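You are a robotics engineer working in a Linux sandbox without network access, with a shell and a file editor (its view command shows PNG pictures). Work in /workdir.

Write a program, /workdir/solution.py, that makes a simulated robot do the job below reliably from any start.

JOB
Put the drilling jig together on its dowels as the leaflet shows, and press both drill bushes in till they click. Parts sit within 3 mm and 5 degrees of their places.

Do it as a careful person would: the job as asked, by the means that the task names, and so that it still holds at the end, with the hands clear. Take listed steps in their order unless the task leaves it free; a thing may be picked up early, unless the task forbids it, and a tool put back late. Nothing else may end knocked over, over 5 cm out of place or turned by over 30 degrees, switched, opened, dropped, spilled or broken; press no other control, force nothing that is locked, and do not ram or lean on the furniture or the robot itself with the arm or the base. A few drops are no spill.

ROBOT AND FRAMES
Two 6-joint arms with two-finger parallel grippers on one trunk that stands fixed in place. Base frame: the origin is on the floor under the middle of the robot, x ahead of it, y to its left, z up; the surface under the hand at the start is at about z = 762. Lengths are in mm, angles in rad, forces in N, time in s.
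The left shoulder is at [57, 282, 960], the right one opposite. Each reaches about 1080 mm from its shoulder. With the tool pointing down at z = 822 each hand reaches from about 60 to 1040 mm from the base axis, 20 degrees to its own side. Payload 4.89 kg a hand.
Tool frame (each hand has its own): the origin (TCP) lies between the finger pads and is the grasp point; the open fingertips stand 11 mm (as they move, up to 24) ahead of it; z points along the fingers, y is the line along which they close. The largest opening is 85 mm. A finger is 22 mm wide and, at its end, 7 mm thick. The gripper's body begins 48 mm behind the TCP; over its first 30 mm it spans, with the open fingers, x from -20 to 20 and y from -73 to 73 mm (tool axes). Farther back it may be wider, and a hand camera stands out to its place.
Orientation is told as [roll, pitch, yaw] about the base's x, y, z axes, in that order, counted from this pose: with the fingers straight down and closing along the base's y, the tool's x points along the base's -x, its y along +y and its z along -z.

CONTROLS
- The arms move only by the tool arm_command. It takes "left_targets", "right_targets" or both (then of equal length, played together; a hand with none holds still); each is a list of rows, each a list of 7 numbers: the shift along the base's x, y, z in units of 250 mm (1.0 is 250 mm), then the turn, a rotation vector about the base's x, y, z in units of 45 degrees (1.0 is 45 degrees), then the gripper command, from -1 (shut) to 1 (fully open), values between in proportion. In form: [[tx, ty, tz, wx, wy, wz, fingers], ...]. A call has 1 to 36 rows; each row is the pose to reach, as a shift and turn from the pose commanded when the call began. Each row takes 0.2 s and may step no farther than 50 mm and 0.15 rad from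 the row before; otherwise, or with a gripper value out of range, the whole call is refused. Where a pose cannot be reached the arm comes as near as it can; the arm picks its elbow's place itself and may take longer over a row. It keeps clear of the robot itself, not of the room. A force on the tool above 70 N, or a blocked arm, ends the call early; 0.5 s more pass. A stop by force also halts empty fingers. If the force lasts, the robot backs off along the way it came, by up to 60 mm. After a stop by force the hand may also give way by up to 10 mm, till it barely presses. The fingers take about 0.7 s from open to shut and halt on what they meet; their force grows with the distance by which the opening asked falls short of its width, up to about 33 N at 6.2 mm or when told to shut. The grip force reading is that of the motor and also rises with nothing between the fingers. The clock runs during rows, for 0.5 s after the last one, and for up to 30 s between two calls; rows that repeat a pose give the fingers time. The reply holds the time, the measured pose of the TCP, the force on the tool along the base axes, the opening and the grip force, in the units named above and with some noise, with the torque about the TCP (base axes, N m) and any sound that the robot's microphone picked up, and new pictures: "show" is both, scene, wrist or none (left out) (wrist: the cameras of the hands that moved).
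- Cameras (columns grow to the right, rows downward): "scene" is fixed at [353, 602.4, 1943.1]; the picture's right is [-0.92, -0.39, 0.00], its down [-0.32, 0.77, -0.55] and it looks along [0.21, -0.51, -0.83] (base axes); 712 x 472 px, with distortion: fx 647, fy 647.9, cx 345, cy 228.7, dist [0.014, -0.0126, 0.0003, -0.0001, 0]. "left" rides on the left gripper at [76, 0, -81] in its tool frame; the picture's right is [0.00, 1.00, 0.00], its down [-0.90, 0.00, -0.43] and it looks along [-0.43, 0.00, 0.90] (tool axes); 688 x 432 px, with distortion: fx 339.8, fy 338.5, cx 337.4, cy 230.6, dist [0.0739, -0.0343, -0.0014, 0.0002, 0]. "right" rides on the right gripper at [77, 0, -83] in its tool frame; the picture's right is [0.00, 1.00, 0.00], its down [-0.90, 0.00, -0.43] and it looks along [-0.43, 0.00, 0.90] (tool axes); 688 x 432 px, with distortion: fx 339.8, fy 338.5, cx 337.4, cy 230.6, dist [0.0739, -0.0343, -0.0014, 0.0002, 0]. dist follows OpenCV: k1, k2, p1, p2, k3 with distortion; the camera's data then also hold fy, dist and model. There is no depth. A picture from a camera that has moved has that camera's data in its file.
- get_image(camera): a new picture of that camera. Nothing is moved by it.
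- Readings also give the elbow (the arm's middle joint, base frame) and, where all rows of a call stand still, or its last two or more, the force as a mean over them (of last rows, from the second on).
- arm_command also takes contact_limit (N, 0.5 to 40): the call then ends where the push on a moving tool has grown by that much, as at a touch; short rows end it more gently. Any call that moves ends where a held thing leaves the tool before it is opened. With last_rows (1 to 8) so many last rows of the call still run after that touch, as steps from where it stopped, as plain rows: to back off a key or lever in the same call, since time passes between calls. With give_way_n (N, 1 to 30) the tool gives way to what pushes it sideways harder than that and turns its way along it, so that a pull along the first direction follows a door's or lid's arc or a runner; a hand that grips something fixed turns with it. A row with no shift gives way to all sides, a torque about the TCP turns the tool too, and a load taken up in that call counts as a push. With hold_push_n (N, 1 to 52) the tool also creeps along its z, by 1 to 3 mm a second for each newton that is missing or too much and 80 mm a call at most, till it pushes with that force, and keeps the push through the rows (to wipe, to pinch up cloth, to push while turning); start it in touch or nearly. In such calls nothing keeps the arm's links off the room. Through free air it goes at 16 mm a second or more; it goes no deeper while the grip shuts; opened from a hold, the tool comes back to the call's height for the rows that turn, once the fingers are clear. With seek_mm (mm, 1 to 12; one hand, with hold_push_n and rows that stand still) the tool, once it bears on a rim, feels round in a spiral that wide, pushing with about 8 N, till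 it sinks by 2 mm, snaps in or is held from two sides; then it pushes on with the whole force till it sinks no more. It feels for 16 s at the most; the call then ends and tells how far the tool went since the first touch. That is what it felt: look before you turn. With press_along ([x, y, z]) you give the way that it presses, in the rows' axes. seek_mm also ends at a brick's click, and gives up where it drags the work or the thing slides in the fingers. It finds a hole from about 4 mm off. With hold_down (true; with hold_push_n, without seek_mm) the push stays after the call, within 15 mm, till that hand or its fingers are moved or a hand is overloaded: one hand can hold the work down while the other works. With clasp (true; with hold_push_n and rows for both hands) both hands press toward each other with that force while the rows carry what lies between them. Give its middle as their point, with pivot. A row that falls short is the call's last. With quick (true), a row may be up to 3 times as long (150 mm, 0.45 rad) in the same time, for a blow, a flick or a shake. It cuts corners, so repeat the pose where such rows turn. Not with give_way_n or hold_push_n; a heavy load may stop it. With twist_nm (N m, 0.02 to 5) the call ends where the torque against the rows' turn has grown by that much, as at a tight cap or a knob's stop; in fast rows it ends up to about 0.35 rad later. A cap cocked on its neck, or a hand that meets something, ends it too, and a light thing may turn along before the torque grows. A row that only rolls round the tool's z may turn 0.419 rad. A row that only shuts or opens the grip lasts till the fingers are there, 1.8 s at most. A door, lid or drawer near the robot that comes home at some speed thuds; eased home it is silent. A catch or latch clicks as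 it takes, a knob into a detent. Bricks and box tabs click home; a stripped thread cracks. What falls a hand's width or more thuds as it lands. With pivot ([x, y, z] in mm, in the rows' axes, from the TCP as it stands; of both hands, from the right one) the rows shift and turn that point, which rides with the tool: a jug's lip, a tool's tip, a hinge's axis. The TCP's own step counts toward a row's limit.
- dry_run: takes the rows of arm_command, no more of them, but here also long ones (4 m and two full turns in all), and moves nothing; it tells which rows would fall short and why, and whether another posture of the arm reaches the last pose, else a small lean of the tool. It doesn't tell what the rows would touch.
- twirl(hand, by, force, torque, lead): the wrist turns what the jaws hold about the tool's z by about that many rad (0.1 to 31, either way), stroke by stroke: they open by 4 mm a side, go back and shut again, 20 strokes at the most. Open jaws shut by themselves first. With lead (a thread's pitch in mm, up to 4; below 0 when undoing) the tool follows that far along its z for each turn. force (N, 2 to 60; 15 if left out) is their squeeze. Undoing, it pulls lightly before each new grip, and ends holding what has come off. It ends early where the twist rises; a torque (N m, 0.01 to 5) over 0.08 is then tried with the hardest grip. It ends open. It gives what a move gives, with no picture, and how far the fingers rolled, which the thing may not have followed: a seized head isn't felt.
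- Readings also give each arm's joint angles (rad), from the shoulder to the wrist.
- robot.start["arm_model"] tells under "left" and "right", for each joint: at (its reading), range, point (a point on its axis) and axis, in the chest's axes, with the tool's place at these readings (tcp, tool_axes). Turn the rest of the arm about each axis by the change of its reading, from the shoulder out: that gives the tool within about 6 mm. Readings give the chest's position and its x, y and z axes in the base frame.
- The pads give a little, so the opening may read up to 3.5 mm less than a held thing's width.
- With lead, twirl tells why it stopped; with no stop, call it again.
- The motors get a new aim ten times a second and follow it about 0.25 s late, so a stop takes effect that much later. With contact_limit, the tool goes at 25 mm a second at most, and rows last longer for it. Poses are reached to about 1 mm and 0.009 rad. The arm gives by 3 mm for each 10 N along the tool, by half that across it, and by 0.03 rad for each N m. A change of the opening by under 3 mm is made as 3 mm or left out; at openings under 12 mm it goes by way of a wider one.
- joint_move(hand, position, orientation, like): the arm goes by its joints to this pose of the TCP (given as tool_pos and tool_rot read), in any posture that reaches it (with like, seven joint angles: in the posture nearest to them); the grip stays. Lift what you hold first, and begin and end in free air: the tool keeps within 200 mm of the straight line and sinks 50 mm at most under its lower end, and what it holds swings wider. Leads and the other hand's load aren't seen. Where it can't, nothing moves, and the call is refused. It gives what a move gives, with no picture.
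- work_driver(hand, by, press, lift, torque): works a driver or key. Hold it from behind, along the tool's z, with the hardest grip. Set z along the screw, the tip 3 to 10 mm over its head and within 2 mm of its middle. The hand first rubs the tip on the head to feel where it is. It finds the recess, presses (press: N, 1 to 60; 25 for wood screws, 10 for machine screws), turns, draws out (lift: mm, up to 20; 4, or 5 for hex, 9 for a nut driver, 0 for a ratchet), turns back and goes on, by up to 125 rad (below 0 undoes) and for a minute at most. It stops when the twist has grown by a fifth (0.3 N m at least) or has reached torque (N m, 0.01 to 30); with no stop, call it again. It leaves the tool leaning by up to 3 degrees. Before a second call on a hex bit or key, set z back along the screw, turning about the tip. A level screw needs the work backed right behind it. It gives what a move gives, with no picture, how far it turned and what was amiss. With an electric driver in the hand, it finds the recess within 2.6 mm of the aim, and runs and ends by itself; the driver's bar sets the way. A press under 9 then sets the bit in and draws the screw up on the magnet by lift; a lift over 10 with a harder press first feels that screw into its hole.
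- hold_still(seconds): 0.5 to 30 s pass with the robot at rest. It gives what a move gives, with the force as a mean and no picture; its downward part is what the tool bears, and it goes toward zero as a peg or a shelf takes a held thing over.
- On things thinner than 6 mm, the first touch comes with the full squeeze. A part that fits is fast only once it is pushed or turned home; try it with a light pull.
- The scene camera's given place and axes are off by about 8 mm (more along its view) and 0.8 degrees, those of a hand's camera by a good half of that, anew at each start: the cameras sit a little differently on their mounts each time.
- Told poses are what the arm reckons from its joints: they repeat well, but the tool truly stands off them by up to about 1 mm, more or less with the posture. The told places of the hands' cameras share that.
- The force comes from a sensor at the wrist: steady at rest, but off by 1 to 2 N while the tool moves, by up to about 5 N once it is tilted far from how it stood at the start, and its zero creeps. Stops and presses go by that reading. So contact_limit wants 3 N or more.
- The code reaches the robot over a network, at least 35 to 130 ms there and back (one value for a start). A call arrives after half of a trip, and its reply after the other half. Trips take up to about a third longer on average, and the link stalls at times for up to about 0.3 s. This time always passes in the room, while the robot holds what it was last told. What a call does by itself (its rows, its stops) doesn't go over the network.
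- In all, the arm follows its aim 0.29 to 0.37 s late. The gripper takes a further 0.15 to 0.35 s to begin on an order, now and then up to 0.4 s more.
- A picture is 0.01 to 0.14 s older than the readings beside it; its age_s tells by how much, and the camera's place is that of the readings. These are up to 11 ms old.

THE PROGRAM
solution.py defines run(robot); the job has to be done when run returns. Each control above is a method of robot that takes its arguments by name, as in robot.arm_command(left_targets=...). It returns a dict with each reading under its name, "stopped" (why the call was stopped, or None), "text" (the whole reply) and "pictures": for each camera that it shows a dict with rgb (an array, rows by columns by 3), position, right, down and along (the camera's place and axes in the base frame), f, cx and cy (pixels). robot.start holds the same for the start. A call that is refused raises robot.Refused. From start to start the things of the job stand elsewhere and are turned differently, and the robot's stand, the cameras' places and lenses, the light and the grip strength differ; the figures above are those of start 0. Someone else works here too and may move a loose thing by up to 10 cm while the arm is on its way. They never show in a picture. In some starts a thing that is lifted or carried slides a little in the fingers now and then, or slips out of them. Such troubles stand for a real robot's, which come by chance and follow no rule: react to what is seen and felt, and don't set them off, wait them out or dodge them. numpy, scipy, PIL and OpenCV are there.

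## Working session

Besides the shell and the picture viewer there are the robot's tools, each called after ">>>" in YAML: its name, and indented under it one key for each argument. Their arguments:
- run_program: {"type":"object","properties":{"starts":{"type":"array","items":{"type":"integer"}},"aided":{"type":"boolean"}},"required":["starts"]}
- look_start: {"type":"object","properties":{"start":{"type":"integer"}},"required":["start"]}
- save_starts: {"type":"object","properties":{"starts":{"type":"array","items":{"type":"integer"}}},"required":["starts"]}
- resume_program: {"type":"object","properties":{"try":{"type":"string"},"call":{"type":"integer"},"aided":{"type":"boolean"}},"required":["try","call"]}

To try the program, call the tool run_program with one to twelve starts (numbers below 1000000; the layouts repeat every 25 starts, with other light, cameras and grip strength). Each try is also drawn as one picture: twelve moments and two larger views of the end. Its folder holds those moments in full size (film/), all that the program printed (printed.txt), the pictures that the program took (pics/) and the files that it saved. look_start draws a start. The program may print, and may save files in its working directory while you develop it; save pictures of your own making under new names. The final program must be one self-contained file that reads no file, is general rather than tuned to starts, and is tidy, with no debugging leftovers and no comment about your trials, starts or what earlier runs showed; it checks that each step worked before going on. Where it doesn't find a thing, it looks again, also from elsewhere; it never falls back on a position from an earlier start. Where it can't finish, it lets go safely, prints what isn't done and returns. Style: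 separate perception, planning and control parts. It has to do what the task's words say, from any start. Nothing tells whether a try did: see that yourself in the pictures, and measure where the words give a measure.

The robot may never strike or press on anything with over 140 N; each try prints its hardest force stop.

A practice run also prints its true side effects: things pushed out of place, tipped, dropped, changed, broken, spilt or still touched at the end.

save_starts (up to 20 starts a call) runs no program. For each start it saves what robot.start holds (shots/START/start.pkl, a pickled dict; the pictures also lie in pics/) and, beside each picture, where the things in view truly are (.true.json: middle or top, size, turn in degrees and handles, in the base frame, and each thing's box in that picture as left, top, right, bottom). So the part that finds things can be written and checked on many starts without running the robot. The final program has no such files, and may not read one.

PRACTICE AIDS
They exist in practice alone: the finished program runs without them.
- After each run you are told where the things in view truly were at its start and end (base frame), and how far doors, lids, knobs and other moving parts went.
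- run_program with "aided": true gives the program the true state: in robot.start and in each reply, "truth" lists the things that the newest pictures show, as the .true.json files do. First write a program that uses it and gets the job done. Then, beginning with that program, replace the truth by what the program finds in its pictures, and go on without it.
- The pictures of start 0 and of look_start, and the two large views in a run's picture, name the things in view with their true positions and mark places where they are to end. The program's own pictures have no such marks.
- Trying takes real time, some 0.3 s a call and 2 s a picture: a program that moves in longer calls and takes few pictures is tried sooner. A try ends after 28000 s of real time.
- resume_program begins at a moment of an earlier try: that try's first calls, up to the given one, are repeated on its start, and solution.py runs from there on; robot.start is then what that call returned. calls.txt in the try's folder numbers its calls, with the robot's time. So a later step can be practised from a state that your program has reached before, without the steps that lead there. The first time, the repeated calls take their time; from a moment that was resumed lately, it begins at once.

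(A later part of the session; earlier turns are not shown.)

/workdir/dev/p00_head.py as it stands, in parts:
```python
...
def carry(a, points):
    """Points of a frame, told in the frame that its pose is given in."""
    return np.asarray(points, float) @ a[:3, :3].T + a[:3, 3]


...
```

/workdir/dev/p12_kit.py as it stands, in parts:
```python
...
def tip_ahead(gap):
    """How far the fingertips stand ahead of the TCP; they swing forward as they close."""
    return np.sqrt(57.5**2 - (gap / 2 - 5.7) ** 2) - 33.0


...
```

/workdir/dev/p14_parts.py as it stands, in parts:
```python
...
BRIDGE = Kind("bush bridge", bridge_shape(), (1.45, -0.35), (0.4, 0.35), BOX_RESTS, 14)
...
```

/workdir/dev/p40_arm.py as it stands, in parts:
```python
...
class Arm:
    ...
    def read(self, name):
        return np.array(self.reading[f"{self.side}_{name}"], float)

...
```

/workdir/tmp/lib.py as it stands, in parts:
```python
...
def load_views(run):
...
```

```bash
cd /workdir && for d in runs/01[56]_start*; do awk -v d=$(basename $d) '/take bush bridge/{t=$0; getline g; getline n; print d, t, "|", g, "|", substr(n,1,50)}' $d/log.txt | sed 's/  */ /g; s/take bush bridge//' | cut -c1-250; done; cat dev/p00_head.py
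```

```text
015_start26  right lean 0 skew 0 w 58 cost 0.5 sup 0.89 merit 0.90 [ 0.2 0.1 -0.3 -0.0 -0.2 -0.0] at [ 183.0 -297.0 -19.0] TRUE[-0.2 -0.0 -0.1] T0 | gap 58.0 F [-0.4 -0.4 0.6] off [ 0.0 -0.5 -0.7 -0.1 -0.2 0.0] | held sup 0.73 n 308 [-0.3 -0.1 -0.4 0
015_start30  right lean 0 skew 0 w 58 cost 0.5 sup 0.91 merit 0.90 [ 0.4 -0.1 -0.2 -0.2 -0.3 0.1] at [ 90.0 -203.0 -18.0] TRUE[-0.5 0.4 -0.1] T0 | gap 58.0 F [-0.9 -0.3 0.1] off [-0.3 -0.5 -0.2 -0.1 0.2 0.0] | held sup 0.71 n 308 [-1.1 -0.0 0.2 -0.0]
015_start32  right lean 0 skew 0 w 58 cost 0.7 sup 0.90 merit 0.88 [-0.1 1.3 0.2 -0.0 -0.0 0.2] at [ 144.0 -225.0 -18.0] TRUE[0.5 1.1 0.4] T0 | gap 58.1 F [-0.4 -0.5 0.6] off [ 0.2 0.2 0.2 -0.0 -0.1 0.0] | TROUBLE the bush bridge slipped out of the f
015_start32  right lean 0 skew 0 w 58 cost 0.7 sup 0.90 merit 0.87 [-0.2 -0.0 0.3 0.0 0.1 -0.0] at [ 143.0 -227.0 -18.0] TRUE[0.5 0.4 0.3] T0 | gap 58.1 F [-1.1 0.8 2.9] off [-0.3 0.4 -0.6 -0.1 -0.2 0.0] | TROUBLE the bush bridge slipped out of the f
015_start32  right lean 0 skew 0 w 58 cost 0.7 sup 0.90 merit 0.89 [-0.2 0.0 0.2 -0.1 0.1 0.0] at [ 144.0 -227.0 -18.0] TRUE[-0.3 0.2 -0.0] T0 | gap 58.1 F [-0.3 -0.2 0.3] off [ 0.0 -0.4 -0.3 0.1 -0.4 0.1] | held sup 0.72 n 282 [-1.3 0.1 0.3 -0.3] TR
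015_start33  right lean 0 skew 0 w 58 cost 0.5 sup 0.91 merit 0.92 [ 0.9 -0.5 -0.1 0.0 0.1 -0.0] at [ 165.0 -275.0 -18.0] TRUE[0.9 1.3 0.2] T0 | gap 58.0 F [-0.5 0.6 0.0] off [-0.3 -0.5 0.0 -0.2 0.0 -0.1] | held sup 0.72 n 312 [-0.1 -0.0 0.1 0.0] TRU
015_start37  right lean 0 skew 0 w 58 cost 0.5 sup 0.90 merit 0.91 [-0.1 0.4 0.0 0.1 -0.1 -0.1] at [ 181.0 -287.0 -18.0] TRUE[-0.3 0.6 0.3] T0 | gap 58.0 F [-0.6 -1.1 0.5] off [ 0.1 -0.2 -0.0 0.1 0.1 0.1] | TROUBLE the bush bridge slipped out of the 
015_start37  right lean 0 skew 0 w 58 cost 0.5 sup 0.91 merit 0.92 [-0.1 0.0 -0.0 0.1 -0.1 -0.0] at [ 156.0 -278.0 -18.0] TRUE[0.5 0.9 0.1] T0 | gap 58.0 F [-1.4 0.0 1.2] off [ 0.3 -0.2 -0.5 -0.0 0.1 0.3] | held sup 0.74 n 308 [-0.1 -0.0 0.6 -0.1] TR
015_start41  right lean 0 skew 0 w 58 cost 0.5 sup 0.90 merit 0.92 [-0.9 -0.4 -0.1 -0.0 -0.1 -0.0] at [ 152.0 -280.0 -18.0] TRUE[ 0.2 0.8 -0.3] T0 | gap 58.1 F [-1.7 0.2 4.6] off [-0.1 -0.0 -0.1 -0.0 -0.1 -0.1] | held sup 0.74 n 308 [-0.5 -0.0 0.0 -0
015_start43  right lean 15 skew 0 w 58 cost 1.3 sup 0.92 merit 0.67 [ 1.1 -0.3 0.2 0.1 0.5 -0.4] at [ 143.0 -225.0 -18.0] TRUE[-0.2 -0.1 0.0] T0 | gap 58.0 F [ 0.6 0.6 -0.5] off [ 0.0 0.6 -0.2 -0.1 -0.1 -0.3] | held sup 0.81 n 308 [ 0.9 -0.0 -0.0 -0.
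015_start44  right lean 5 skew 0 w 58 cost 1.6 sup 0.85 merit 0.86 [ 0.7 0.4 0.4 0.1 -0.3 -0.8] at [ 178.0 -315.0 -20.0] TRUE[-1.2 -0.3 0.6] T12 | gap 58.0 F [-0.3 -0.0 0.6] off [ 0.3 -0.0 0.4 -0.2 0.3 -0.2] | held sup 0.86 n 308 [ 0.5 -0.1 0.3 0.0] 
016_start27  right lean 15 skew 0 w 58 cost 1.0 sup 0.89 merit 0.90 [-1.4 -0.1 -0.0 -0.0 -0.2 -0.1] at [ 168.0 -275.0 -18.0] TRUE[ 1.1 0.9 -0.4] T0 | gap 58.0 F [-0.1 0.7 0.7] off [-0.4 0.2 0.0 0.1 -0.2 0.0] | held sup 0.79 n 308 [ 0.1 -0.0 0.4 0.0] 
016_start29  right lean 0 skew 0 w 58 cost 0.5 sup 0.91 merit 0.93 [-0.7 -0.9 -0.1 -0.0 0.0 0.1] at [ 130.0 -160.0 -18.0] TRUE[-0.4 0.9 -0.0] T0 | gap 57.9 F [-0.8 -1.6 1.9] off [-0.2 -0.2 -0.3 -0.1 0.0 -0.0] | TROUBLE the bush bridge slipped out of 
016_start29  right lean 0 skew 0 w 58 cost 0.5 sup 0.90 merit 0.92 [-0.1 -0.4 0.2 -0.0 -0.1 -0.1] at [ 131.0 -161.0 -18.0] TRUE[-1.1 1.0 -0.1] T0 | gap 57.9 F [-0.1 -1.3 -0.2] off [-0.3 0.1 -0.4 0.0 0.1 -0.0] | held sup 0.74 n 312 [-0.3 0.0 0.3 -0.2]
016_start35  right lean 30 skew 0 w 58 cost 2.7 sup 0.91 merit 0.33 [-0.1 0.9 0.5 0.1 -0.2 0.0] at [ 144.0 -224.0 -18.0] TRUE[ 0.2 0.0 -0.5] T0 | gap 58.0 F [ 0.9 0.0 -1.0] off [-0.5 0.1 0.1 0.2 -0.1 0.1] | held sup 0.91 n 312 [1.7 0.0 3.3 1.0] TRUE[
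016_start38  right lean 20 skew 0 w 58 cost 3.6 sup 0.91 merit 0.72 [ 0.8 0.1 -0.0 -0.1 -0.2 -0.1] at [ 195.0 -281.0 -20.0] TRUE[-0.2 0.4 0.4] T11 | gap 58.1 F [-0.6 0.2 1.5] off [ 0.0 -0.7 0.2 0.0 -0.3 0.0] | held sup 0.94 n 312 [-1.0 0.2 0.1 -0.0] 
016_start40  right lean 4 skew 0 w 58 cost 0.9 sup 0.85 merit 0.85 [ 0.9 0.0 0.1 -0.1 -0.3 0.2] at [ 192.0 -288.0 -20.0] TRUE[-1.9 -0.5 0.8] T12 | gap 58.0 F [-0.3 -0.3 1.6] off [-0.7 0.1 -0.2 0.2 -0.2 0.2] | held sup 0.76 n 308 [ 0.1 -0.0 -0.1 -0.1]
016_start47  right lean 15 skew 0 w 58 cost 1.2 sup 0.88 merit 0.89 [ 0.5 -0.7 0.1 0.0 -0.1 -0.1] at [ 158.0 -285.0 -18.0] TRUE[-0.2 0.8 0.2] T0 | gap 58.1 F [-1.5 -0.9 0.1] off [ 0.1 0.9 -0.5 0.1 -0.0 -0.0] | held sup 0.83 n 312 [-0.5 -0.0 -0.1 0.1]
016_start48  right lean 0 skew 0 w 58 cost 1.1 sup 0.90 merit 0.92 [ 0.4 0.2 -0.3 -0.0 -0.2 0.2] at [ 95.0 -250.0 -18.0] TRUE[ 0.3 -0.5 -0.2] T0 | gap 58.0 F [ 0.4 -1.4 1.9] off [-0.2 -0.2 -0.2 -0.1 -0.0 0.1] | held sup 0.72 n 284 [ 0.7 -0.0 0.8 0.2]
016_start58  right lean 0 skew 0 w 58 cost 0.5 sup 0.89 merit 0.91 [-1.0 -0.8 -0.1 -0.0 -0.1 0.0] at [ 163.0 -274.0 -18.0] TRUE[-0.3 0.8 -0.1] T0 | gap 58.0 F [ 0.4 -0.7 -0.2] off [ 0.8 -0.2 0.1 -0.0 0.2 -0.3] | held sup 0.72 n 300 [-0.2 -0.0 0.1 -0.
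016_start75  right lean 0 skew 0 w 58 cost 0.7 sup 0.88 merit 0.89 [ 0.1 1.6 -0.0 -0.1 -0.0 0.2] at [ 145.0 -225.0 -18.0] TRUE[1.2 0.6 0.2] T0 | gap 58.1 F [ 0.2 -0.0 1.0] off [ 0.2 0.3 -0.1 0.1 -0.0 0.1] | TROUBLE the bush bridge slipped out of the 
016_start75  right lean 0 skew 0 w 58 cost 0.7 sup 0.89 merit 0.90 [-0.1 -0.1 0.0 -0.1 0.1 0.1] at [ 145.0 -227.0 -18.0] TRUE[1.2 0.7 0.2] T0 | gap 58.1 F [ 0.4 -0.1 0.6] off [-0.0 0.3 -0.6 -0.0 -0.2 0.1] | held sup 0.73 n 280 [-0.1 0.1 0.1 -0.4] TRU
"""Puts the drilling jig together: pads, dowels, fence, guide, end stop, bridge and bushes.

Lengths are in mm, angles in rad, forces in N. Poses are 4 x 4 matrices.
"""
import copy
import functools
import itertools
from dataclasses import dataclass

import cv2
import numpy as np
from scipy.optimize import least_squares
from scipy.spatial.transform import Rotation

# ======================================================================================
# Geometry
# ======================================================================================

X, Y, Z = np.eye(3)
DOWN = np.diag([-1.0, 1.0, -1.0])  # the tool's axes at roll = pitch = yaw = 0
rad = np.radians


def batches(items, size):
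    return [items[first:first + size] for first in range(0, len(items), size)]


def unit(v):
    return v / (np.linalg.norm(v, axis=-1, keepdims=True) + 1e-12)


def turn(vector):
    """The rotation matrix of a rotation vector."""
    return cv2.Rodrigues(np.asarray(vector, float))[0]


def turn_of(matrix):
    """The rotation vector of a rotation matrix."""
    return Rotation.from_matrix(matrix).as_rotvec()


def pose(position=(0, 0, 0), rotation=None):
    result = np.eye(4)
    result[:3, 3] = position
    if rotation is not None:
        result[:3, :3] = rotation
    return result


def inverse(a):
    return pose(-a[:3, :3].T @ a[:3, 3], a[:3, :3].T)


def carry(a, points):
    """Points of a frame, told in the frame that its pose is given in."""
    return np.asarray(points, float) @ a[:3, :3].T + a[:3, 3]


def carry_all(poses, points):
    """The same for many poses at once."""
    return points @ poses[:, :3, :3].transpose(0, 2, 1) + poses[:, None, :3, 3]


def shifted(a, shift):
    result = a.copy()
    result[..., :3, 3] += shift
    return result


def nudged(a, step):
    """A pose moved by a shift and a rotation vector, both in its own axes."""
    return a @ pose(step[:3], turn(step[3:]))


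def offset(a, b):
    """The step that nudges pose a into pose b."""
    between = inverse(a) @ b
    return np.r_[between[:3, 3], turn_of(between[:3, :3])]


def blend(a, b, share):
    """The pose at that share of the straight way from a to b."""
    return nudged(a, offset(a, b) * share)


def frame(z_axis, x_hint):
    """Axes with the given z, and x as near to the hint as can be."""
    z_axis = unit(np.asarray(z_axis, float))
    y_axis = unit(np.cross(z_axis, x_hint))
    return np.column_stack([np.cross(y_axis, z_axis), y_axis, z_axis])


def tool_axes(yaw, lean=0.0):
    """Fingers down, leant away from the camera's side by lean, then turned about the vertical."""
    return turn(Z * yaw) @ turn(-Y * lean) @ DOWN
```

```bash
cd /workdir && for d in runs/01[456]_start*; do echo "$(basename $d): $(grep -h 'TROUBLE.*slipped' $d/log.txt | sed 's/TROUBLE the //; s/ slipped.*//' | tr '\n' ',') slid: $(grep 'held sup' $d/log.txt | sed 's/.*n [0-9]* \[//; s/\].*//' | awk '{if ($1*$1+$3*$3>6) n++} END{print n+0}')"; done; grep -n "STEP 11" -A12 runs/016_start75/log.txt | cut -c1-200 | head -30; head -c 1500 runs/016_start75/printed.txt
```

```text
014_start15:  slid: 0
015_start26:  slid: 0
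015_start28:  slid: 0
015_start29:  slid: 0
015_start30:  slid: 0
015_start32: bush bridge,bush bridge, slid: 1
015_start33:  slid: 1
015_start35:  slid: 0
015_start37: bush bridge, slid: 0
015_start41:  slid: 0
015_start43:  slid: 0
015_start44:  slid: 0
015_start75:  slid: 0
016_start27:  slid: 0
016_start28:  slid: 0
016_start29: bush bridge, slid: 0
016_start35:  slid: 1
016_start38:  slid: 1
016_start40:  slid: 0
016_start47:  slid: 0
016_start48:  slid: 0
016_start58:  slid: 0
016_start75: bush bridge, slid: 1
136:STEP 11 try 0 t 560 call 353
137-  take bush bridge right lean 0 skew 0 w 58 cost 0.7 sup 0.88 merit 0.89 [ 0.1  1.6 -0.0 -0.1 -0.0  0.2] at [ 145.0 -225.0  -18.0] TRUE[1.2 0.6 0.2] T0
138-   gap 58.1 F [ 0.2 -0.0  1.0] off [ 0.2  0.3 -0.1  0.1 -0.0  0.1]
139-TROUBLE the bush bridge slipped out of the fingers
140:STEP 11 try 1 t 573 call 360
141-   jig sup 0.82 n 212 [-0.0 -0.3 -0.1  0.0  0.0  0.0]
142-  stock drill bush 0.64 0.62 [ -20.0 -212.0  -13.0]
143-  stock drill bush 0.69 0.65 [  75.0 -338.0  -26.0]
144-  spot bush bridge 0.95 [ 145.0 -227.0  -18.0] [-0.0  0.0  1.0]
145-  take bush bridge right lean 0 skew 0 w 58 cost 0.7 sup 0.89 merit 0.90 [-0.1 -0.1  0.0 -0.1  0.1  0.1] at [ 145.0 -227.0  -18.0] TRUE[1.2 0.7 0.2] T0
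146-   gap 58.1 F [ 0.4 -0.1  0.6] off [-0.0  0.3 -0.6 -0.0 -0.2  0.1]
147-   held sup 0.73 n 280 [-0.1  0.1  0.1 -0.4] TRUE[-0.0 -0.0  0.6] T0  home True lean 0
148-   jig sup 0.72 n 714 [ 0.0  0.1  0.2  0.0  0.0 -0.2]
149-   aligned [-0.0  0.2 15.8 -0.1  0.2  0.0] entry [0.0 0.2]
150-   down h -0.2 [0.0 0.4] F [0.5 1.1 2.3]  TRUE[-0.0 -0.2  0.0] T0
151-   press 8 h -0.4 [ 0.0 -0.4] F [ 1.2 -1.1  1.1] LIM TRUE[ 0.0 -0.0  0.0] T0
152-   jig sup 0.78 n 459 [-0.0  0.3 -0.1  0.0 -0.0  0.0]
Step 12: the bush bridge slipped out of the fingers.
The jig is put together.grep: runs/014_start15/log.txt: No such file or directory
grep: runs/014_start15/log.txt: No such file or directory
```

```bash
cd /workdir && cat > tmp/t17.py <<'EOF'
exec(open('/workdir/tmp/lib.py').read())
for run in ('016_start75','015_start32','016_start29','016_start58','016_start27'):
    V=load_views(run)
    for v in V:
        if v.tag=='held' and v.items[0][0]=='bush bridge':
            h=v.before; sk=carry(h,BRIDGE.skin)
            print(run,h[:3,3],'tip',tip_ahead(58),'top z',sk[:,2].min(),'depth',tip_ahead(58)-sk[:,2].min()); break
EOF
python tmp/t17.py
```

```text
016_start75 [-13.596  -0.     17.169] tip 19.56767067314282 top z 11.02999861306536 depth 8.537672060077462
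015_start32 [-13.567   0.     16.92 ] tip 19.56767067314282 top z 10.64028171116157 depth 8.92738896198125
016_start29 [ 0.29  -0.    16.951] tip 19.56767067314282 top z 10.851513530530374 depth 8.716157142612447
016_start58 [-0.823  0.    16.512] tip 19.56767067314282 top z 10.315429757055078 depth 9.252240916087743
016_start27 [ 0.488 -0.    16.55 ] tip 19.56767067314282 top z -1.1497279903849105 depth 20.71739866352773
```

```bash
cd /workdir && for d in runs/01[56]_start*; do awk -v d=$(basename $d) '/ take /{k=$2" "$3} /held sup/{ if ($3<0.56) print d,k,$0}' $d/log.txt | sed 's/  */ /g' | cut -c1-170; done; echo; sed -n 1,75p runs/016_start28/log.txt | grep -v "push \[" | cut -c1-220
```

```text
016_start28 backing pad held sup 0.25 n 188 [ 0.1 0.0 -0.1 0.3] TRUE[-0.9 -2.1 -0.1] T10 home True lean 30

  calibration views 4
  calibration views 4
  spot long fence 0.86 [ 126.0 -186.0   -9.0] [-0.0  0.0  1.0]
  spot short guide 0.94 [142.0 175.0  -9.0] [-0.0  0.0  1.0]
  spot end stop 0.69 [-127.0   85.0  -12.0] [-0.2  0.0  1.0]
  spot bush bridge 0.87 [-101.0 -129.0  -19.0] [0.0 0.0 1.0]
  spot backing pad 0.86 [   5.0 -194.0  -15.0] [-0.0  0.0  1.0]
  spot drill bush 0.74 [ -40.0 -221.0  -14.0] [ 0.0 -0.0  1.0]
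  spot drill bush 0.61 [-161.0 -207.0  -26.0] [ 0.0 -0.0 -1.0]
  spot dowel 0.63 [ -0.0 196.0   6.0] [-0.0  0.0  1.0]
  spot dowel 0.59 [ -0.0 238.0   6.0] [-0.0  0.0  1.0]
  spot dowel 0.59 [  0.0 280.0   6.0] [-0.0  0.0  1.0]
  spot dowel 0.54 [-55.0 196.0   6.0] [-0.0  0.0  1.0]
  spot dowel 0.52 [-55.0 280.0   6.0] [0.0 0.0 1.0]
  spot dowel 0.52 [-55.0 238.0   6.0] [0.0 0.0 1.0]
  spot backing pad 0.52 [ 198.0 -291.0  -18.0] [ 0.3 -0.0  0.9]
STEP 0 try 0 t 110 call 75
  take backing pad right lean 0 skew 0 w 34 cost 0.6 sup 0.83 merit 0.84 [-0.2  0.2  0.1  0.1 -0.0  0.0] at [   5.0 -194.0  -15.0] TRUE[-0.8  0.4  0.7] T0
   gap 34.1 F [-0.3 -0.3 -0.4] off [ 0.1  0.3 -0.3 -0.1  0.2 -0.1]
   held sup 0.93 n 134 [-0.0 -0.1  0.4  0.2] TRUE[-0.2 -1.5  1.3] T0  home True lean 0
   jig sup 0.95 n 141 [ 0.1  0.1 -0.1  0.0 -0.0  0.0]
   aligned [-0.3  0.0 10.5  0.1 -0.0  0.1] entry [0.0 0.0]
   down h 6.4 [-0.1 -0.2] F [-0.4 -0.2  0.1] LIM TRUE[-1.0 -3.0  8.0] T1
   SEEK h -1.4 [0.3 2.4] F [-1.3 -0.0  1.3] went [0.0, 2.1, -8.0] it sank and bears again, or is held from two sides TRUE[-1.0  0.0  0.0] T0
   press 8 h 0.2 [0.1 0.0] F [-0.8  0.2  0.8] LIM TRUE[-1.0  0.0  0.0] T0
   jig sup 0.94 n 152 [-0.2 -0.2  0.0 -0.0 -0.0 -0.0]
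   check 0.96 n 70 [-0.3 -0.0 -0.1 -0.0  1.2  0.2] TRUE[-1.0  0.0  0.0] T0
STEP 1 try 0 t 168 call 102
  take backing pad right lean 12 skew -0.2 w 60 cost 4.4 sup 0.45 merit 0.44 [ 0.9 -0.2  0.1 -0.1  0.0 -0.2] at [ 198.0 -291.0  -18.0] TRUE[-2.0 -0.7 -0.5] T19
   gap 62.0 F [-0.5 -0.5  0.3] off [ 0.0 -0.4 -0.4  0.0 -0.2  0.1]
   held sup 0.25 n 188 [ 0.1  0.0 -0.1  0.3] TRUE[-0.9 -2.1 -0.1] T10  home True lean 30
   jig sup 0.89 n 314 [-0.1  0.5  0.5 -0.0 -0.0  0.0]
   aligned [ 0.3  0.5 12.4  0.1 -0.0 -0.0] entry [0.0 0.0]
   down h 5.1 [-0.4  0.1] F [-0.4 -2.1  0.6] LIM TRUE[0.0 0.0 6.0] T16
   more h 1.2 [ 0.5 -0.3] F [ 0.5 -1.5  0.5]  TRUE[0.0 0.0 4.0] T15
   press 8 h 7.2 [ 0.3 -0.3] F [-0.7 -0.2  1.3] LIM TRUE[0.0 0.0 4.0] T15
   press 55 h 7.0 [-0.2 -0.4] TRUE[0.0 0.0 4.0] T15
TROUBLE the backing pad isn't home
STEP 1 try 1 t 236 call 143
   jig sup 0.83 n 858 [ 0.0 -0.1  0.0 -0.0 -0.0 -0.1]
  stock end stop 0.91 0.57 [-128.0   85.0  -12.0]
  spot backing pad 0.89 [-1.0 70.0  6.0] [-0.2  0.0  1.0]
   press 8 h 5.5 [-2.2  0.0] F [-1.0  0.1  1.7] LIM TRUE[-0.0  0.0  4.0] T15
   press 55 h 3.6 [-2.5 -0.6] TRUE[-1.0  0.0  0.0] T0
```

```bash
cd /workdir && grep -v "push \[" runs/016_start47/log.txt | cut -c1-200 | sed -n 1,24p;  grep -n -B3 -A12 "drag " runs/016_start47/log.txt | cut -c1-200 | head -60
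```

```text
  calibration views 4
  calibration views 4
  spot long fence 0.93 [150.0  20.0  -9.0] [-0.0 -0.0  1.0]
  spot short guide 0.91 [140.0 281.0  -9.0] [-0.0  0.0  1.0]
  spot end stop 0.93 [ 98.0 -47.0  -9.0] [-0.0 -0.0  1.0]
  spot bush bridge 0.88 [ 157.0 -285.0  -18.0] [-0.0 -0.0  1.0]
  spot backing pad 0.89 [ 132.0 -171.0  -14.0] [-0.0  0.0  1.0]
  spot backing pad 0.69 [   1.0 -322.0  -19.0] [-0.0 -0.6  0.8]
  spot drill bush 0.76 [  40.0 -172.0  -14.0] [-0.0 -0.0  1.0]
  spot drill bush 0.76 [-100.0  -25.0  -13.0] [-0.0 -0.0  1.0]
  spot dowel 0.62 [ -1.0 280.0   6.0] [0.0 0.0 1.0]
  spot dowel 0.59 [ 11.0 211.0  -6.0] [ 0.0  1.0 -0.0]
  spot dowel 0.59 [  0.0 238.0   6.0] [0.0 0.0 1.0]
  spot dowel 0.59 [  0.0 196.0   6.0] [0.0 0.0 1.0]
  spot dowel 0.54 [-55.0 238.0   6.0] [-0.0  0.0  1.0]
  spot dowel 0.51 [-55.0 196.0   6.0] [0.0 0.0 1.0]
STEP 0 try 0 t 68 call 50
  take backing pad right lean 34 skew 0 w 60 cost 0.9 sup 0.75 merit 0.79 [-0.3 -0.3  0.6  0.3  0.1  0.1] at [   1.0 -322.0  -19.0] TRUE[ 0.1 -0.1  0.8] T33
   gap 60.1 F [ 0.9  0.2 -0.7] off [-0.0  0.1  0.1 -0.0  0.1 -0.1]
   held sup 0.85 n 152 [-0.6 -0.0 -0.1 -1.3] TRUE[-0.6 -0.1  1.2] T1  home True lean 0
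   jig sup 0.86 n 214 [ 0.1 -0.1  0.2  0.0 -0.0 -0.1]
   aligned [-0.5  0.1 10.5 -0.1  0.2 -0.0] entry [0.0 0.0]
   down h -0.9 [ 0.3 -0.1] F [-0.2 -0.7  3.7]  TRUE[-1.0  0.0  0.0] T0
   press 8 h 0.2 [-0.2  0.0] F [-0.1 -0.2  0.5] LIM TRUE[-1.0  0.0  0.0] T0
146-   jig sup 0.93 n 467 [ 0.3 -0.0  0.2 -0.0 -0.0 -0.0]
147-   check 0.91 n 53 [ 0.1 -0.3  0.0  0.4  0.2  0.0] TRUE[0.5 0.0 0.0] T1
148-STEP 7 try 0 t 448 call 285
149:  drag dowel left [-17.3  10.0   0.0] TRUE[ 22.4 -87.4  19.9] T1
150-   dragged [ 5.0 -2.8  7.4]  TRUE[ 22.4 -87.4  19.9] T1
151-STEP 7 try 1 t 467 call 289
152-   jig sup 0.91 n 732 [ 0.1  0.1 -0.0  0.0 -0.0  0.0]
153-  stock short guide 0.91 0.92 [140.0 281.0  -9.0]
154-  spot dowel 0.54 [-55.0 279.0   6.0] [-0.0  0.0  1.0]
155-  take dowel left lean 0 skew 0 w 10 cost 0.3 sup 0.53 merit 0.54 [ 0.4  0.2  0.0 -0.1  0.0 -0.0] at [-55.0 279.0   6.0] TRUE[-0.2  1.0 -0.2] T0
156-   gap 10.1 F [ 0.3 -0.1  0.3] off [ 0.1 -0.2  0.1 -0.3  0.1 -0.0]
157-   held sup 0.95 n 40 [-0.0 -0.0  0.1  0.0] TRUE[0.7 0.3 0.5] T0  home True lean 0
158-   jig sup 0.81 n 521 [-0.3  0.2  0.0 -0.0 -0.0 -0.0]
159-   aligned [-0.5  0.3 19.0 -0.1 -0.1  0.0] entry [0.0 0.0]
160-   down h 13.4 [ 0.2 -0.0] F [-0.1 -0.7  0.9] LIM TRUE[ 0.5  1.0 13.0] T0
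161-      push [ -0.2  -0.0 -13.4] [-0.0 -0.4  0.9]
```

```bash
cd /workdir && for d in runs/016_start*; do awk -v d=$(basename $d) '/ take /{k=$2" "$3; t=$0} /held sup/{ if (k=="drill bush") {h=$0; print d,h}} /down h|SEEK/{if (k=="drill bush") print "            ",$0}' $d/log.txt | sed 's/  */ /g; s/016_start//; s/held sup//' | cut -c1-130; done
```

```text
27  0.80 n 120 [ 0.1 -0.1 0.7 2.8] TRUE[ 0.0 -0.3 -0.2] T4 home True lean 0
 down h 0.9 [ 0.7 -0.7] F [-2.5 0.1 6.6] TRUE[ 1.1 -0.4 1.7] T1
27  0.78 n 128 [-0.4 -0.0 0.1 0.3] TRUE[ 0.4 0.7 -0.1] T1 home True lean 15
 down h 1.2 [0.0 0.3] F [-0.8 0.3 6.1] TRUE[1.0 0.6 1.5] T1
29  0.72 n 124 [-0.1 0.0 -0.2 0.9] TRUE[-0.2 -0.2 -0.5] T5 home True lean 0
 down h 1.7 [-0.3 -0.2] F [0.1 0.9 2.6] LIM TRUE[0.5 0.4 1.6] T2
29  0.74 n 126 [ 0.2 -0.0 0.3 0.4] TRUE[-0.5 0.2 0.1] T1 home True lean 0
 down h 0.6 [0.5 0.2] F [-0.9 -1.6 7.5] TRUE[0.5 1.2 1.3] T1
35  0.80 n 136 [-0.8 0.1 -0.6 4.9] TRUE[-0.9 1.2 -0.2] T5 home True lean 15
 down h 1.6 [0.4 0.2] F [0.1 1.9 6.8] TRUE[-1.0 0.4 1.5] T1
35  0.60 n 176 [-0.5 -0.1 -0.8 8.8] TRUE[0.4 0.5 0.6] T91 home False lean 30
35  0.57 n 110 [0.3 0.0 0.4 3.8] TRUE[-0.5 -1.0 -2.2] T10 home False lean 60
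35  0.70 n 120 [ 0.1 0.0 -0.2 0.0] TRUE[-0.2 0.1 -0.9] T3 home True lean 0
 down h 2.3 [-0.1 0.3] F [0.1 0.9 2.0] LIM TRUE[0.3 0.3 1.3] T3
38  0.82 n 138 [-0.8 0.1 0.1 0.3] TRUE[-0.2 -0.2 0.3] T1 home True lean 15
 down h 1.3 [ 0.6 -0.2] F [-1.4 0.0 8.9] TRUE[-0.4 0.4 1.7] T2
38  0.81 n 142 [-0.5 0.0 0.2 0.5] TRUE[-0.6 -0.0 0.5] T0 home True lean 15
 down h 1.5 [ 0.2 -0.0] F [-0.6 0.2 8.5] TRUE[-0.6 -0.5 1.7] T2
40  0.76 n 124 [0.0 0.0 0.2 0.6] TRUE[1.2 0.7 0.2] T0 home True lean 0
 down h 0.6 [ 0.4 -0.1] F [-1.2 0.4 8.0] TRUE[0.2 0.4 1.6] T1
40  0.76 n 124 [-0.2 -0.0 -0.6 0.7] TRUE[-0.3 -0.3 -0.1] T0 home True lean 0
 down h 0.9 [ 0.7 -0.2] F [-0.9 -1.2 7.6] TRUE[0.1 0.3 1.5] T1
47  0.73 n 120 [-0.4 0.0 0.2 0.5] TRUE[-0.0 -0.0 0.0] T0 home True lean 0
 down h 1.8 [ 0.3 -0.4] F [-0.4 -1.0 1.1] LIM TRUE[ 0.8 -0.2 1.7] T1
47  0.77 n 138 [ 0.2 -0.0 0.2 0.1] TRUE[-0.8 -1.6 0.8] T1 home True lean 15
 down h 0.5 [-0.1 0.0] F [-0.6 -0.7 4.6] TRUE[-0.2 -0.3 1.5] T1
48  0.81 n 128 [-0.3 -0.0 0.5 0.6] TRUE[-1.1 0.1 0.7] T0 home True lean 15
 down h 1.1 [ 0.6 -0.2] F [-0.5 0.9 4.2] TRUE[-0.4 -0.6 1.7] T1
48  0.66 n 142 [-1.3 0.1 0.8 -1.6] TRUE[-0.6 -0.0 -0.5] T4 home True lean 15
 down h 10.7 [0.2 0.2] F [ 0.3 -0.6 0.7] LIM TRUE[-1.3 -0.6 10.6] T4
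 SEEK h 0.9 [1.6 1.6] F [ 0.2 -0.8 2.2] went [1.0, 1.2, -10.1] it sank and bears again, or is held from two sides TRUE[-0.3 -0.6 1
58  0.85 n 120 [-0.9 -0.0 0.5 4.3] TRUE[-0.9 0.1 0.6] T5 home True lean 0
 down h 1.0 [0.6 0.1] F [-0.7 -1.7 7.1] TRUE[-1.2 0.6 1.6] T1
58  0.77 n 118 [-0.2 0.0 0.6 -0.2] TRUE[-0.4 0.0 0.5] T3 home False lean 30
58  0.77 n 120 [-0.6 0.0 -0.2 0.2] TRUE[-0.4 1.2 -0.0] T1 home True lean 0
 down h 1.0 [0.9 0.2] F [-0.5 -1.1 7.3] TRUE[-0.4 1.4 1.7] T0
75  0.81 n 120 [-0.3 -0.0 0.0 0.3] TRUE[-0.1 0.2 0.3] T1 home True lean 0
 down h 1.5 [ 0.2 -0.1] F [-0.7 -0.2 7.6] TRUE[ 0.9 -0.6 1.9] T1
75  0.77 n 152 [-1.2 -0.0 1.3 6.4] TRUE[-1.9 -1.4 0.4] T7 home True lean 30
 down h 2.7 [ 0.7 -0.0] F [0.2 1.2 1.1] LIM TRUE[-0.2 -1.4 2.7] T1
```

```bash
cd /workdir && cat tmp/t16.py; sed -n 100,210p dev/p20_view.py
```

```text
# held fits over a run: python tmp/t16.py RUN
from lib import *
import multiprocessing as mp
def one(d):
    run=d.split('/')[-1]; out=[]
    try: V=tagged(run,'held')
    except Exception: return out
    for i in range(0,len(V)-1,2):
        v=V[i]; k=KINDS[v.items[0][0]]; f=fit_held(V[i:i+2],k,v.before,v.sinking)
        out.append((run,i,k.name,f.support,np.r_[f.place[:3,3]-v.before[:3,3],turn_of(f.place[:3,:3]@v.before[:3,:3].T)[1]*57.3]))
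    return out
with mp.Pool(2) as P: R=sum(P.map(one,sorted(glob.glob(f'/workdir/runs/{sys.argv[1]}_start*'))),[])
for n in KINDS:
    r=[x for x in R if x[2]==n]
    if r: D=np.array([x[4] for x in r]); print(n,len(r),'sup',np.sort([x[3] for x in r])[[0,1,len(r)//2]].round(2),'med',np.median(D,0).round(2),'mad',np.median(abs(D-np.median(D,0)),0).round(2))
for x in R:
    if abs(x[4]).max()>1.8 or x[3]<.5: print(x[0],x[1],x[2],round(x[3],2),x[4].round(1))
        across, down = (cv2.Sobel(self.vivid, cv2.CV_32F, i, 1 - i, scale=0.25 / FINE) for i in (1, 0))
        xx, xy, yy = (cv2.blur((a * b).sum(2), (3, 3)) for a, b in ((across, across), (across, down), (down, down)))
        floor = 3 + 0.05 * np.linalg.norm(np.float32(self.vivid), axis=2) / FINE
        steps = [np.sqrt(np.maximum(xx * s * s - 2 * xy * s * c + yy * c * c, 0))
                 for s, c in ((float(np.sin(a)), float(np.cos(a))) for a in np.arange(8) * np.pi / 8)]
        clear = [np.maximum(step - 1.6 * steps[k - 4], 0) for k, step in enumerate(steps)]
        return np.uint8([cv2.GaussianBlur(cv2.dilate(255 * c / (c + floor), np.ones((3, 3))), (0, 0), 1.0) for c in clear])


def sample(image, pixels):
    """The image's values at pixels (n, m, 2)."""
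    return cv2.remap(image, pixels.astype(np.float32), None, cv2.INTER_LINEAR, borderMode=cv2.BORDER_REPLICATE)


@dataclass
class Matches:
    """Points on a shape's edges, and how far across them the picture's edges lie."""

    points: np.ndarray    # in the shape's frame
    tangents: np.ndarray
    slopes: np.ndarray    # pixels across the edge per mm, in the camera's frame
    shifts: np.ndarray    # pixels
    strength: np.ndarray  # 0 to 1
    kinds: np.ndarray

    def errors(self, in_camera):
        return (self.slopes * carry(in_camera, self.points)).sum(1) - self.shifts


def match_edges(view, place, points, tangents, kinds, reach):
    """Looks across each edge point, up to reach pixels away, for a step in the picture's colour."""
    if not len(points):
        return Matches(points, tangents, points, kinds, kinds, kinds)
    where, along = carry(place, points), tangents @ place[:3, :3].T
    outward = unit(np.cross(along, view.eye - where))
    pixels = view.project(where)
    forward = unit(view.project(where + 0.1 * along) - pixels)
    normal = np.column_stack([-forward[:, 1], forward[:, 0]])
    rate = ((view.project(where + 0.1 * outward) - pixels) * normal).sum(1) / 0.1
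    normal *= np.sign(rate)[:, None]

    steps = np.arange(-reach - 1.5, reach + 1.6, 0.5)
    profile = np.mean([sample(view.vivid, (pixels + k * forward)[:, None] + normal[:, None] * steps[:, None])
                       for k in (-1, 0, 1)], axis=0) / FINE
    change = profile[:, 4:] - profile[:, :-4]
    size = np.linalg.norm(change, axis=2)
    size[(kinds == HOLLOW)[:, None] & (change.sum(2) < 0)] = 0
    before, here, after = size[:, :-2], size[:, 1:-1], size[:, 2:]
    steps = steps[3:-3]
    contrast = here / (12 + 0.18 * np.linalg.norm(profile[:, 3:-3], axis=2))
    merit = np.where((here >= before) & (here > after), np.sqrt(contrast), 0) * np.exp(-0.5 * (steps / reach) ** 2)
    best = np.arange(len(points)), merit.argmax(1)
    fine = 0.25 * (before - after)[best] / ((before - 2 * here + after)[best] - 1e-6)
    strength = np.where(merit[best] > 0, np.clip(contrast[best] * 1.3 - 0.15, 0, 1), 0)
    slopes = (outward * np.abs(rate)[:, None]) @ view.place[:3, :3]
    return Matches(points, tangents, slopes, steps[best[1]] + np.clip(fine, -0.5, 0.5), strength, kinds)


def match_shape(view, shape, place, reach, others=()):
    points, tangents, kinds = shape.seen_from(carry(inverse(place), view.eye))
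    shown = view.shows(carry(place, points), others)
    return match_edges(view, place, points[shown], tangents[shown], kinds[shown], reach)


@dataclass
class Belief:
    """A pose with its uncertainty: three shifts and three turns."""

    place: np.ndarray
    spread: tuple


@dataclass
class Fit:
    place: np.ndarray
    support: float  # the share of the edges in view that the pictures bear out
    whole: float    # the same, but low unless the sides and each of the two ends are borne out
    count: int      # edge points in view


def fit_shape(views, shape, belief, reaches=(6, 4, 2.5, 2), others=()):
    """Moves a shape till its edges lie on those of the pictures."""
    place = belief.place.copy()
    stiffness = np.diag(1 / np.array(belief.spread))

    def strain():
        return stiffness @ np.r_[place[:3, 3] - belief.place[:3, 3], turn_of(place[:3, :3] @ belief.place[:3, :3].T)]

    for reach in reaches:
        found = [match_shape(view, shape, place, reach, others) for view in views]
        points, tangents, shifts, strength, kinds = (np.concatenate([getattr(m, name) for m in found])
                                                     for name in ("points", "tangents", "shifts", "strength", "kinds"))
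        if len(points) < 6:
            return Fit(place, 0.0, 0.0, len(points))
        slopes = np.vstack([m.slopes @ view.place[:3, :3].T for m, view in zip(found, views)])
        eyes = np.repeat([view.eye for view in views], [len(m.points) for m in found], axis=0)
        for tolerance in (reach / 2, reach / 3, reach / 4):
            arms = points @ place[:3, :3].T
            errors = (slopes * (arms + place[:3, 3] - eyes)).sum(1) - shifts
            weights = strength / (1 + (errors / tolerance) ** 2) ** 2
            jacobian = np.hstack([slopes, np.cross(arms, slopes)])
            step = -np.linalg.solve(jacobian.T @ (jacobian * weights[:, None]) + stiffness.T @ stiffness,
                                    jacobian.T @ (weights * errors) + stiffness.T @ strain())
            place = pose(place[:3, 3] + step[:3], turn(step[3:]) @ place[:3, :3])
    long = shape.blocks[0].half.argmax()
    groups = np.where(np.abs(tangents[:, long]) > 0.8, 0, 1 + (points[:, long] > 0))
    weights = np.where(kinds == CREASE, 0.4, 1)
    borne, shown = (np.bincount(groups, w, 3) for w in (weights * np.sqrt(strength) * np.exp(-0.5 * errors**2), weights))
    return Fit(place, borne.sum() / shown.sum(), np.cbrt(np.prod((borne + 1.2) / (shown + 3))), len(points))
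```

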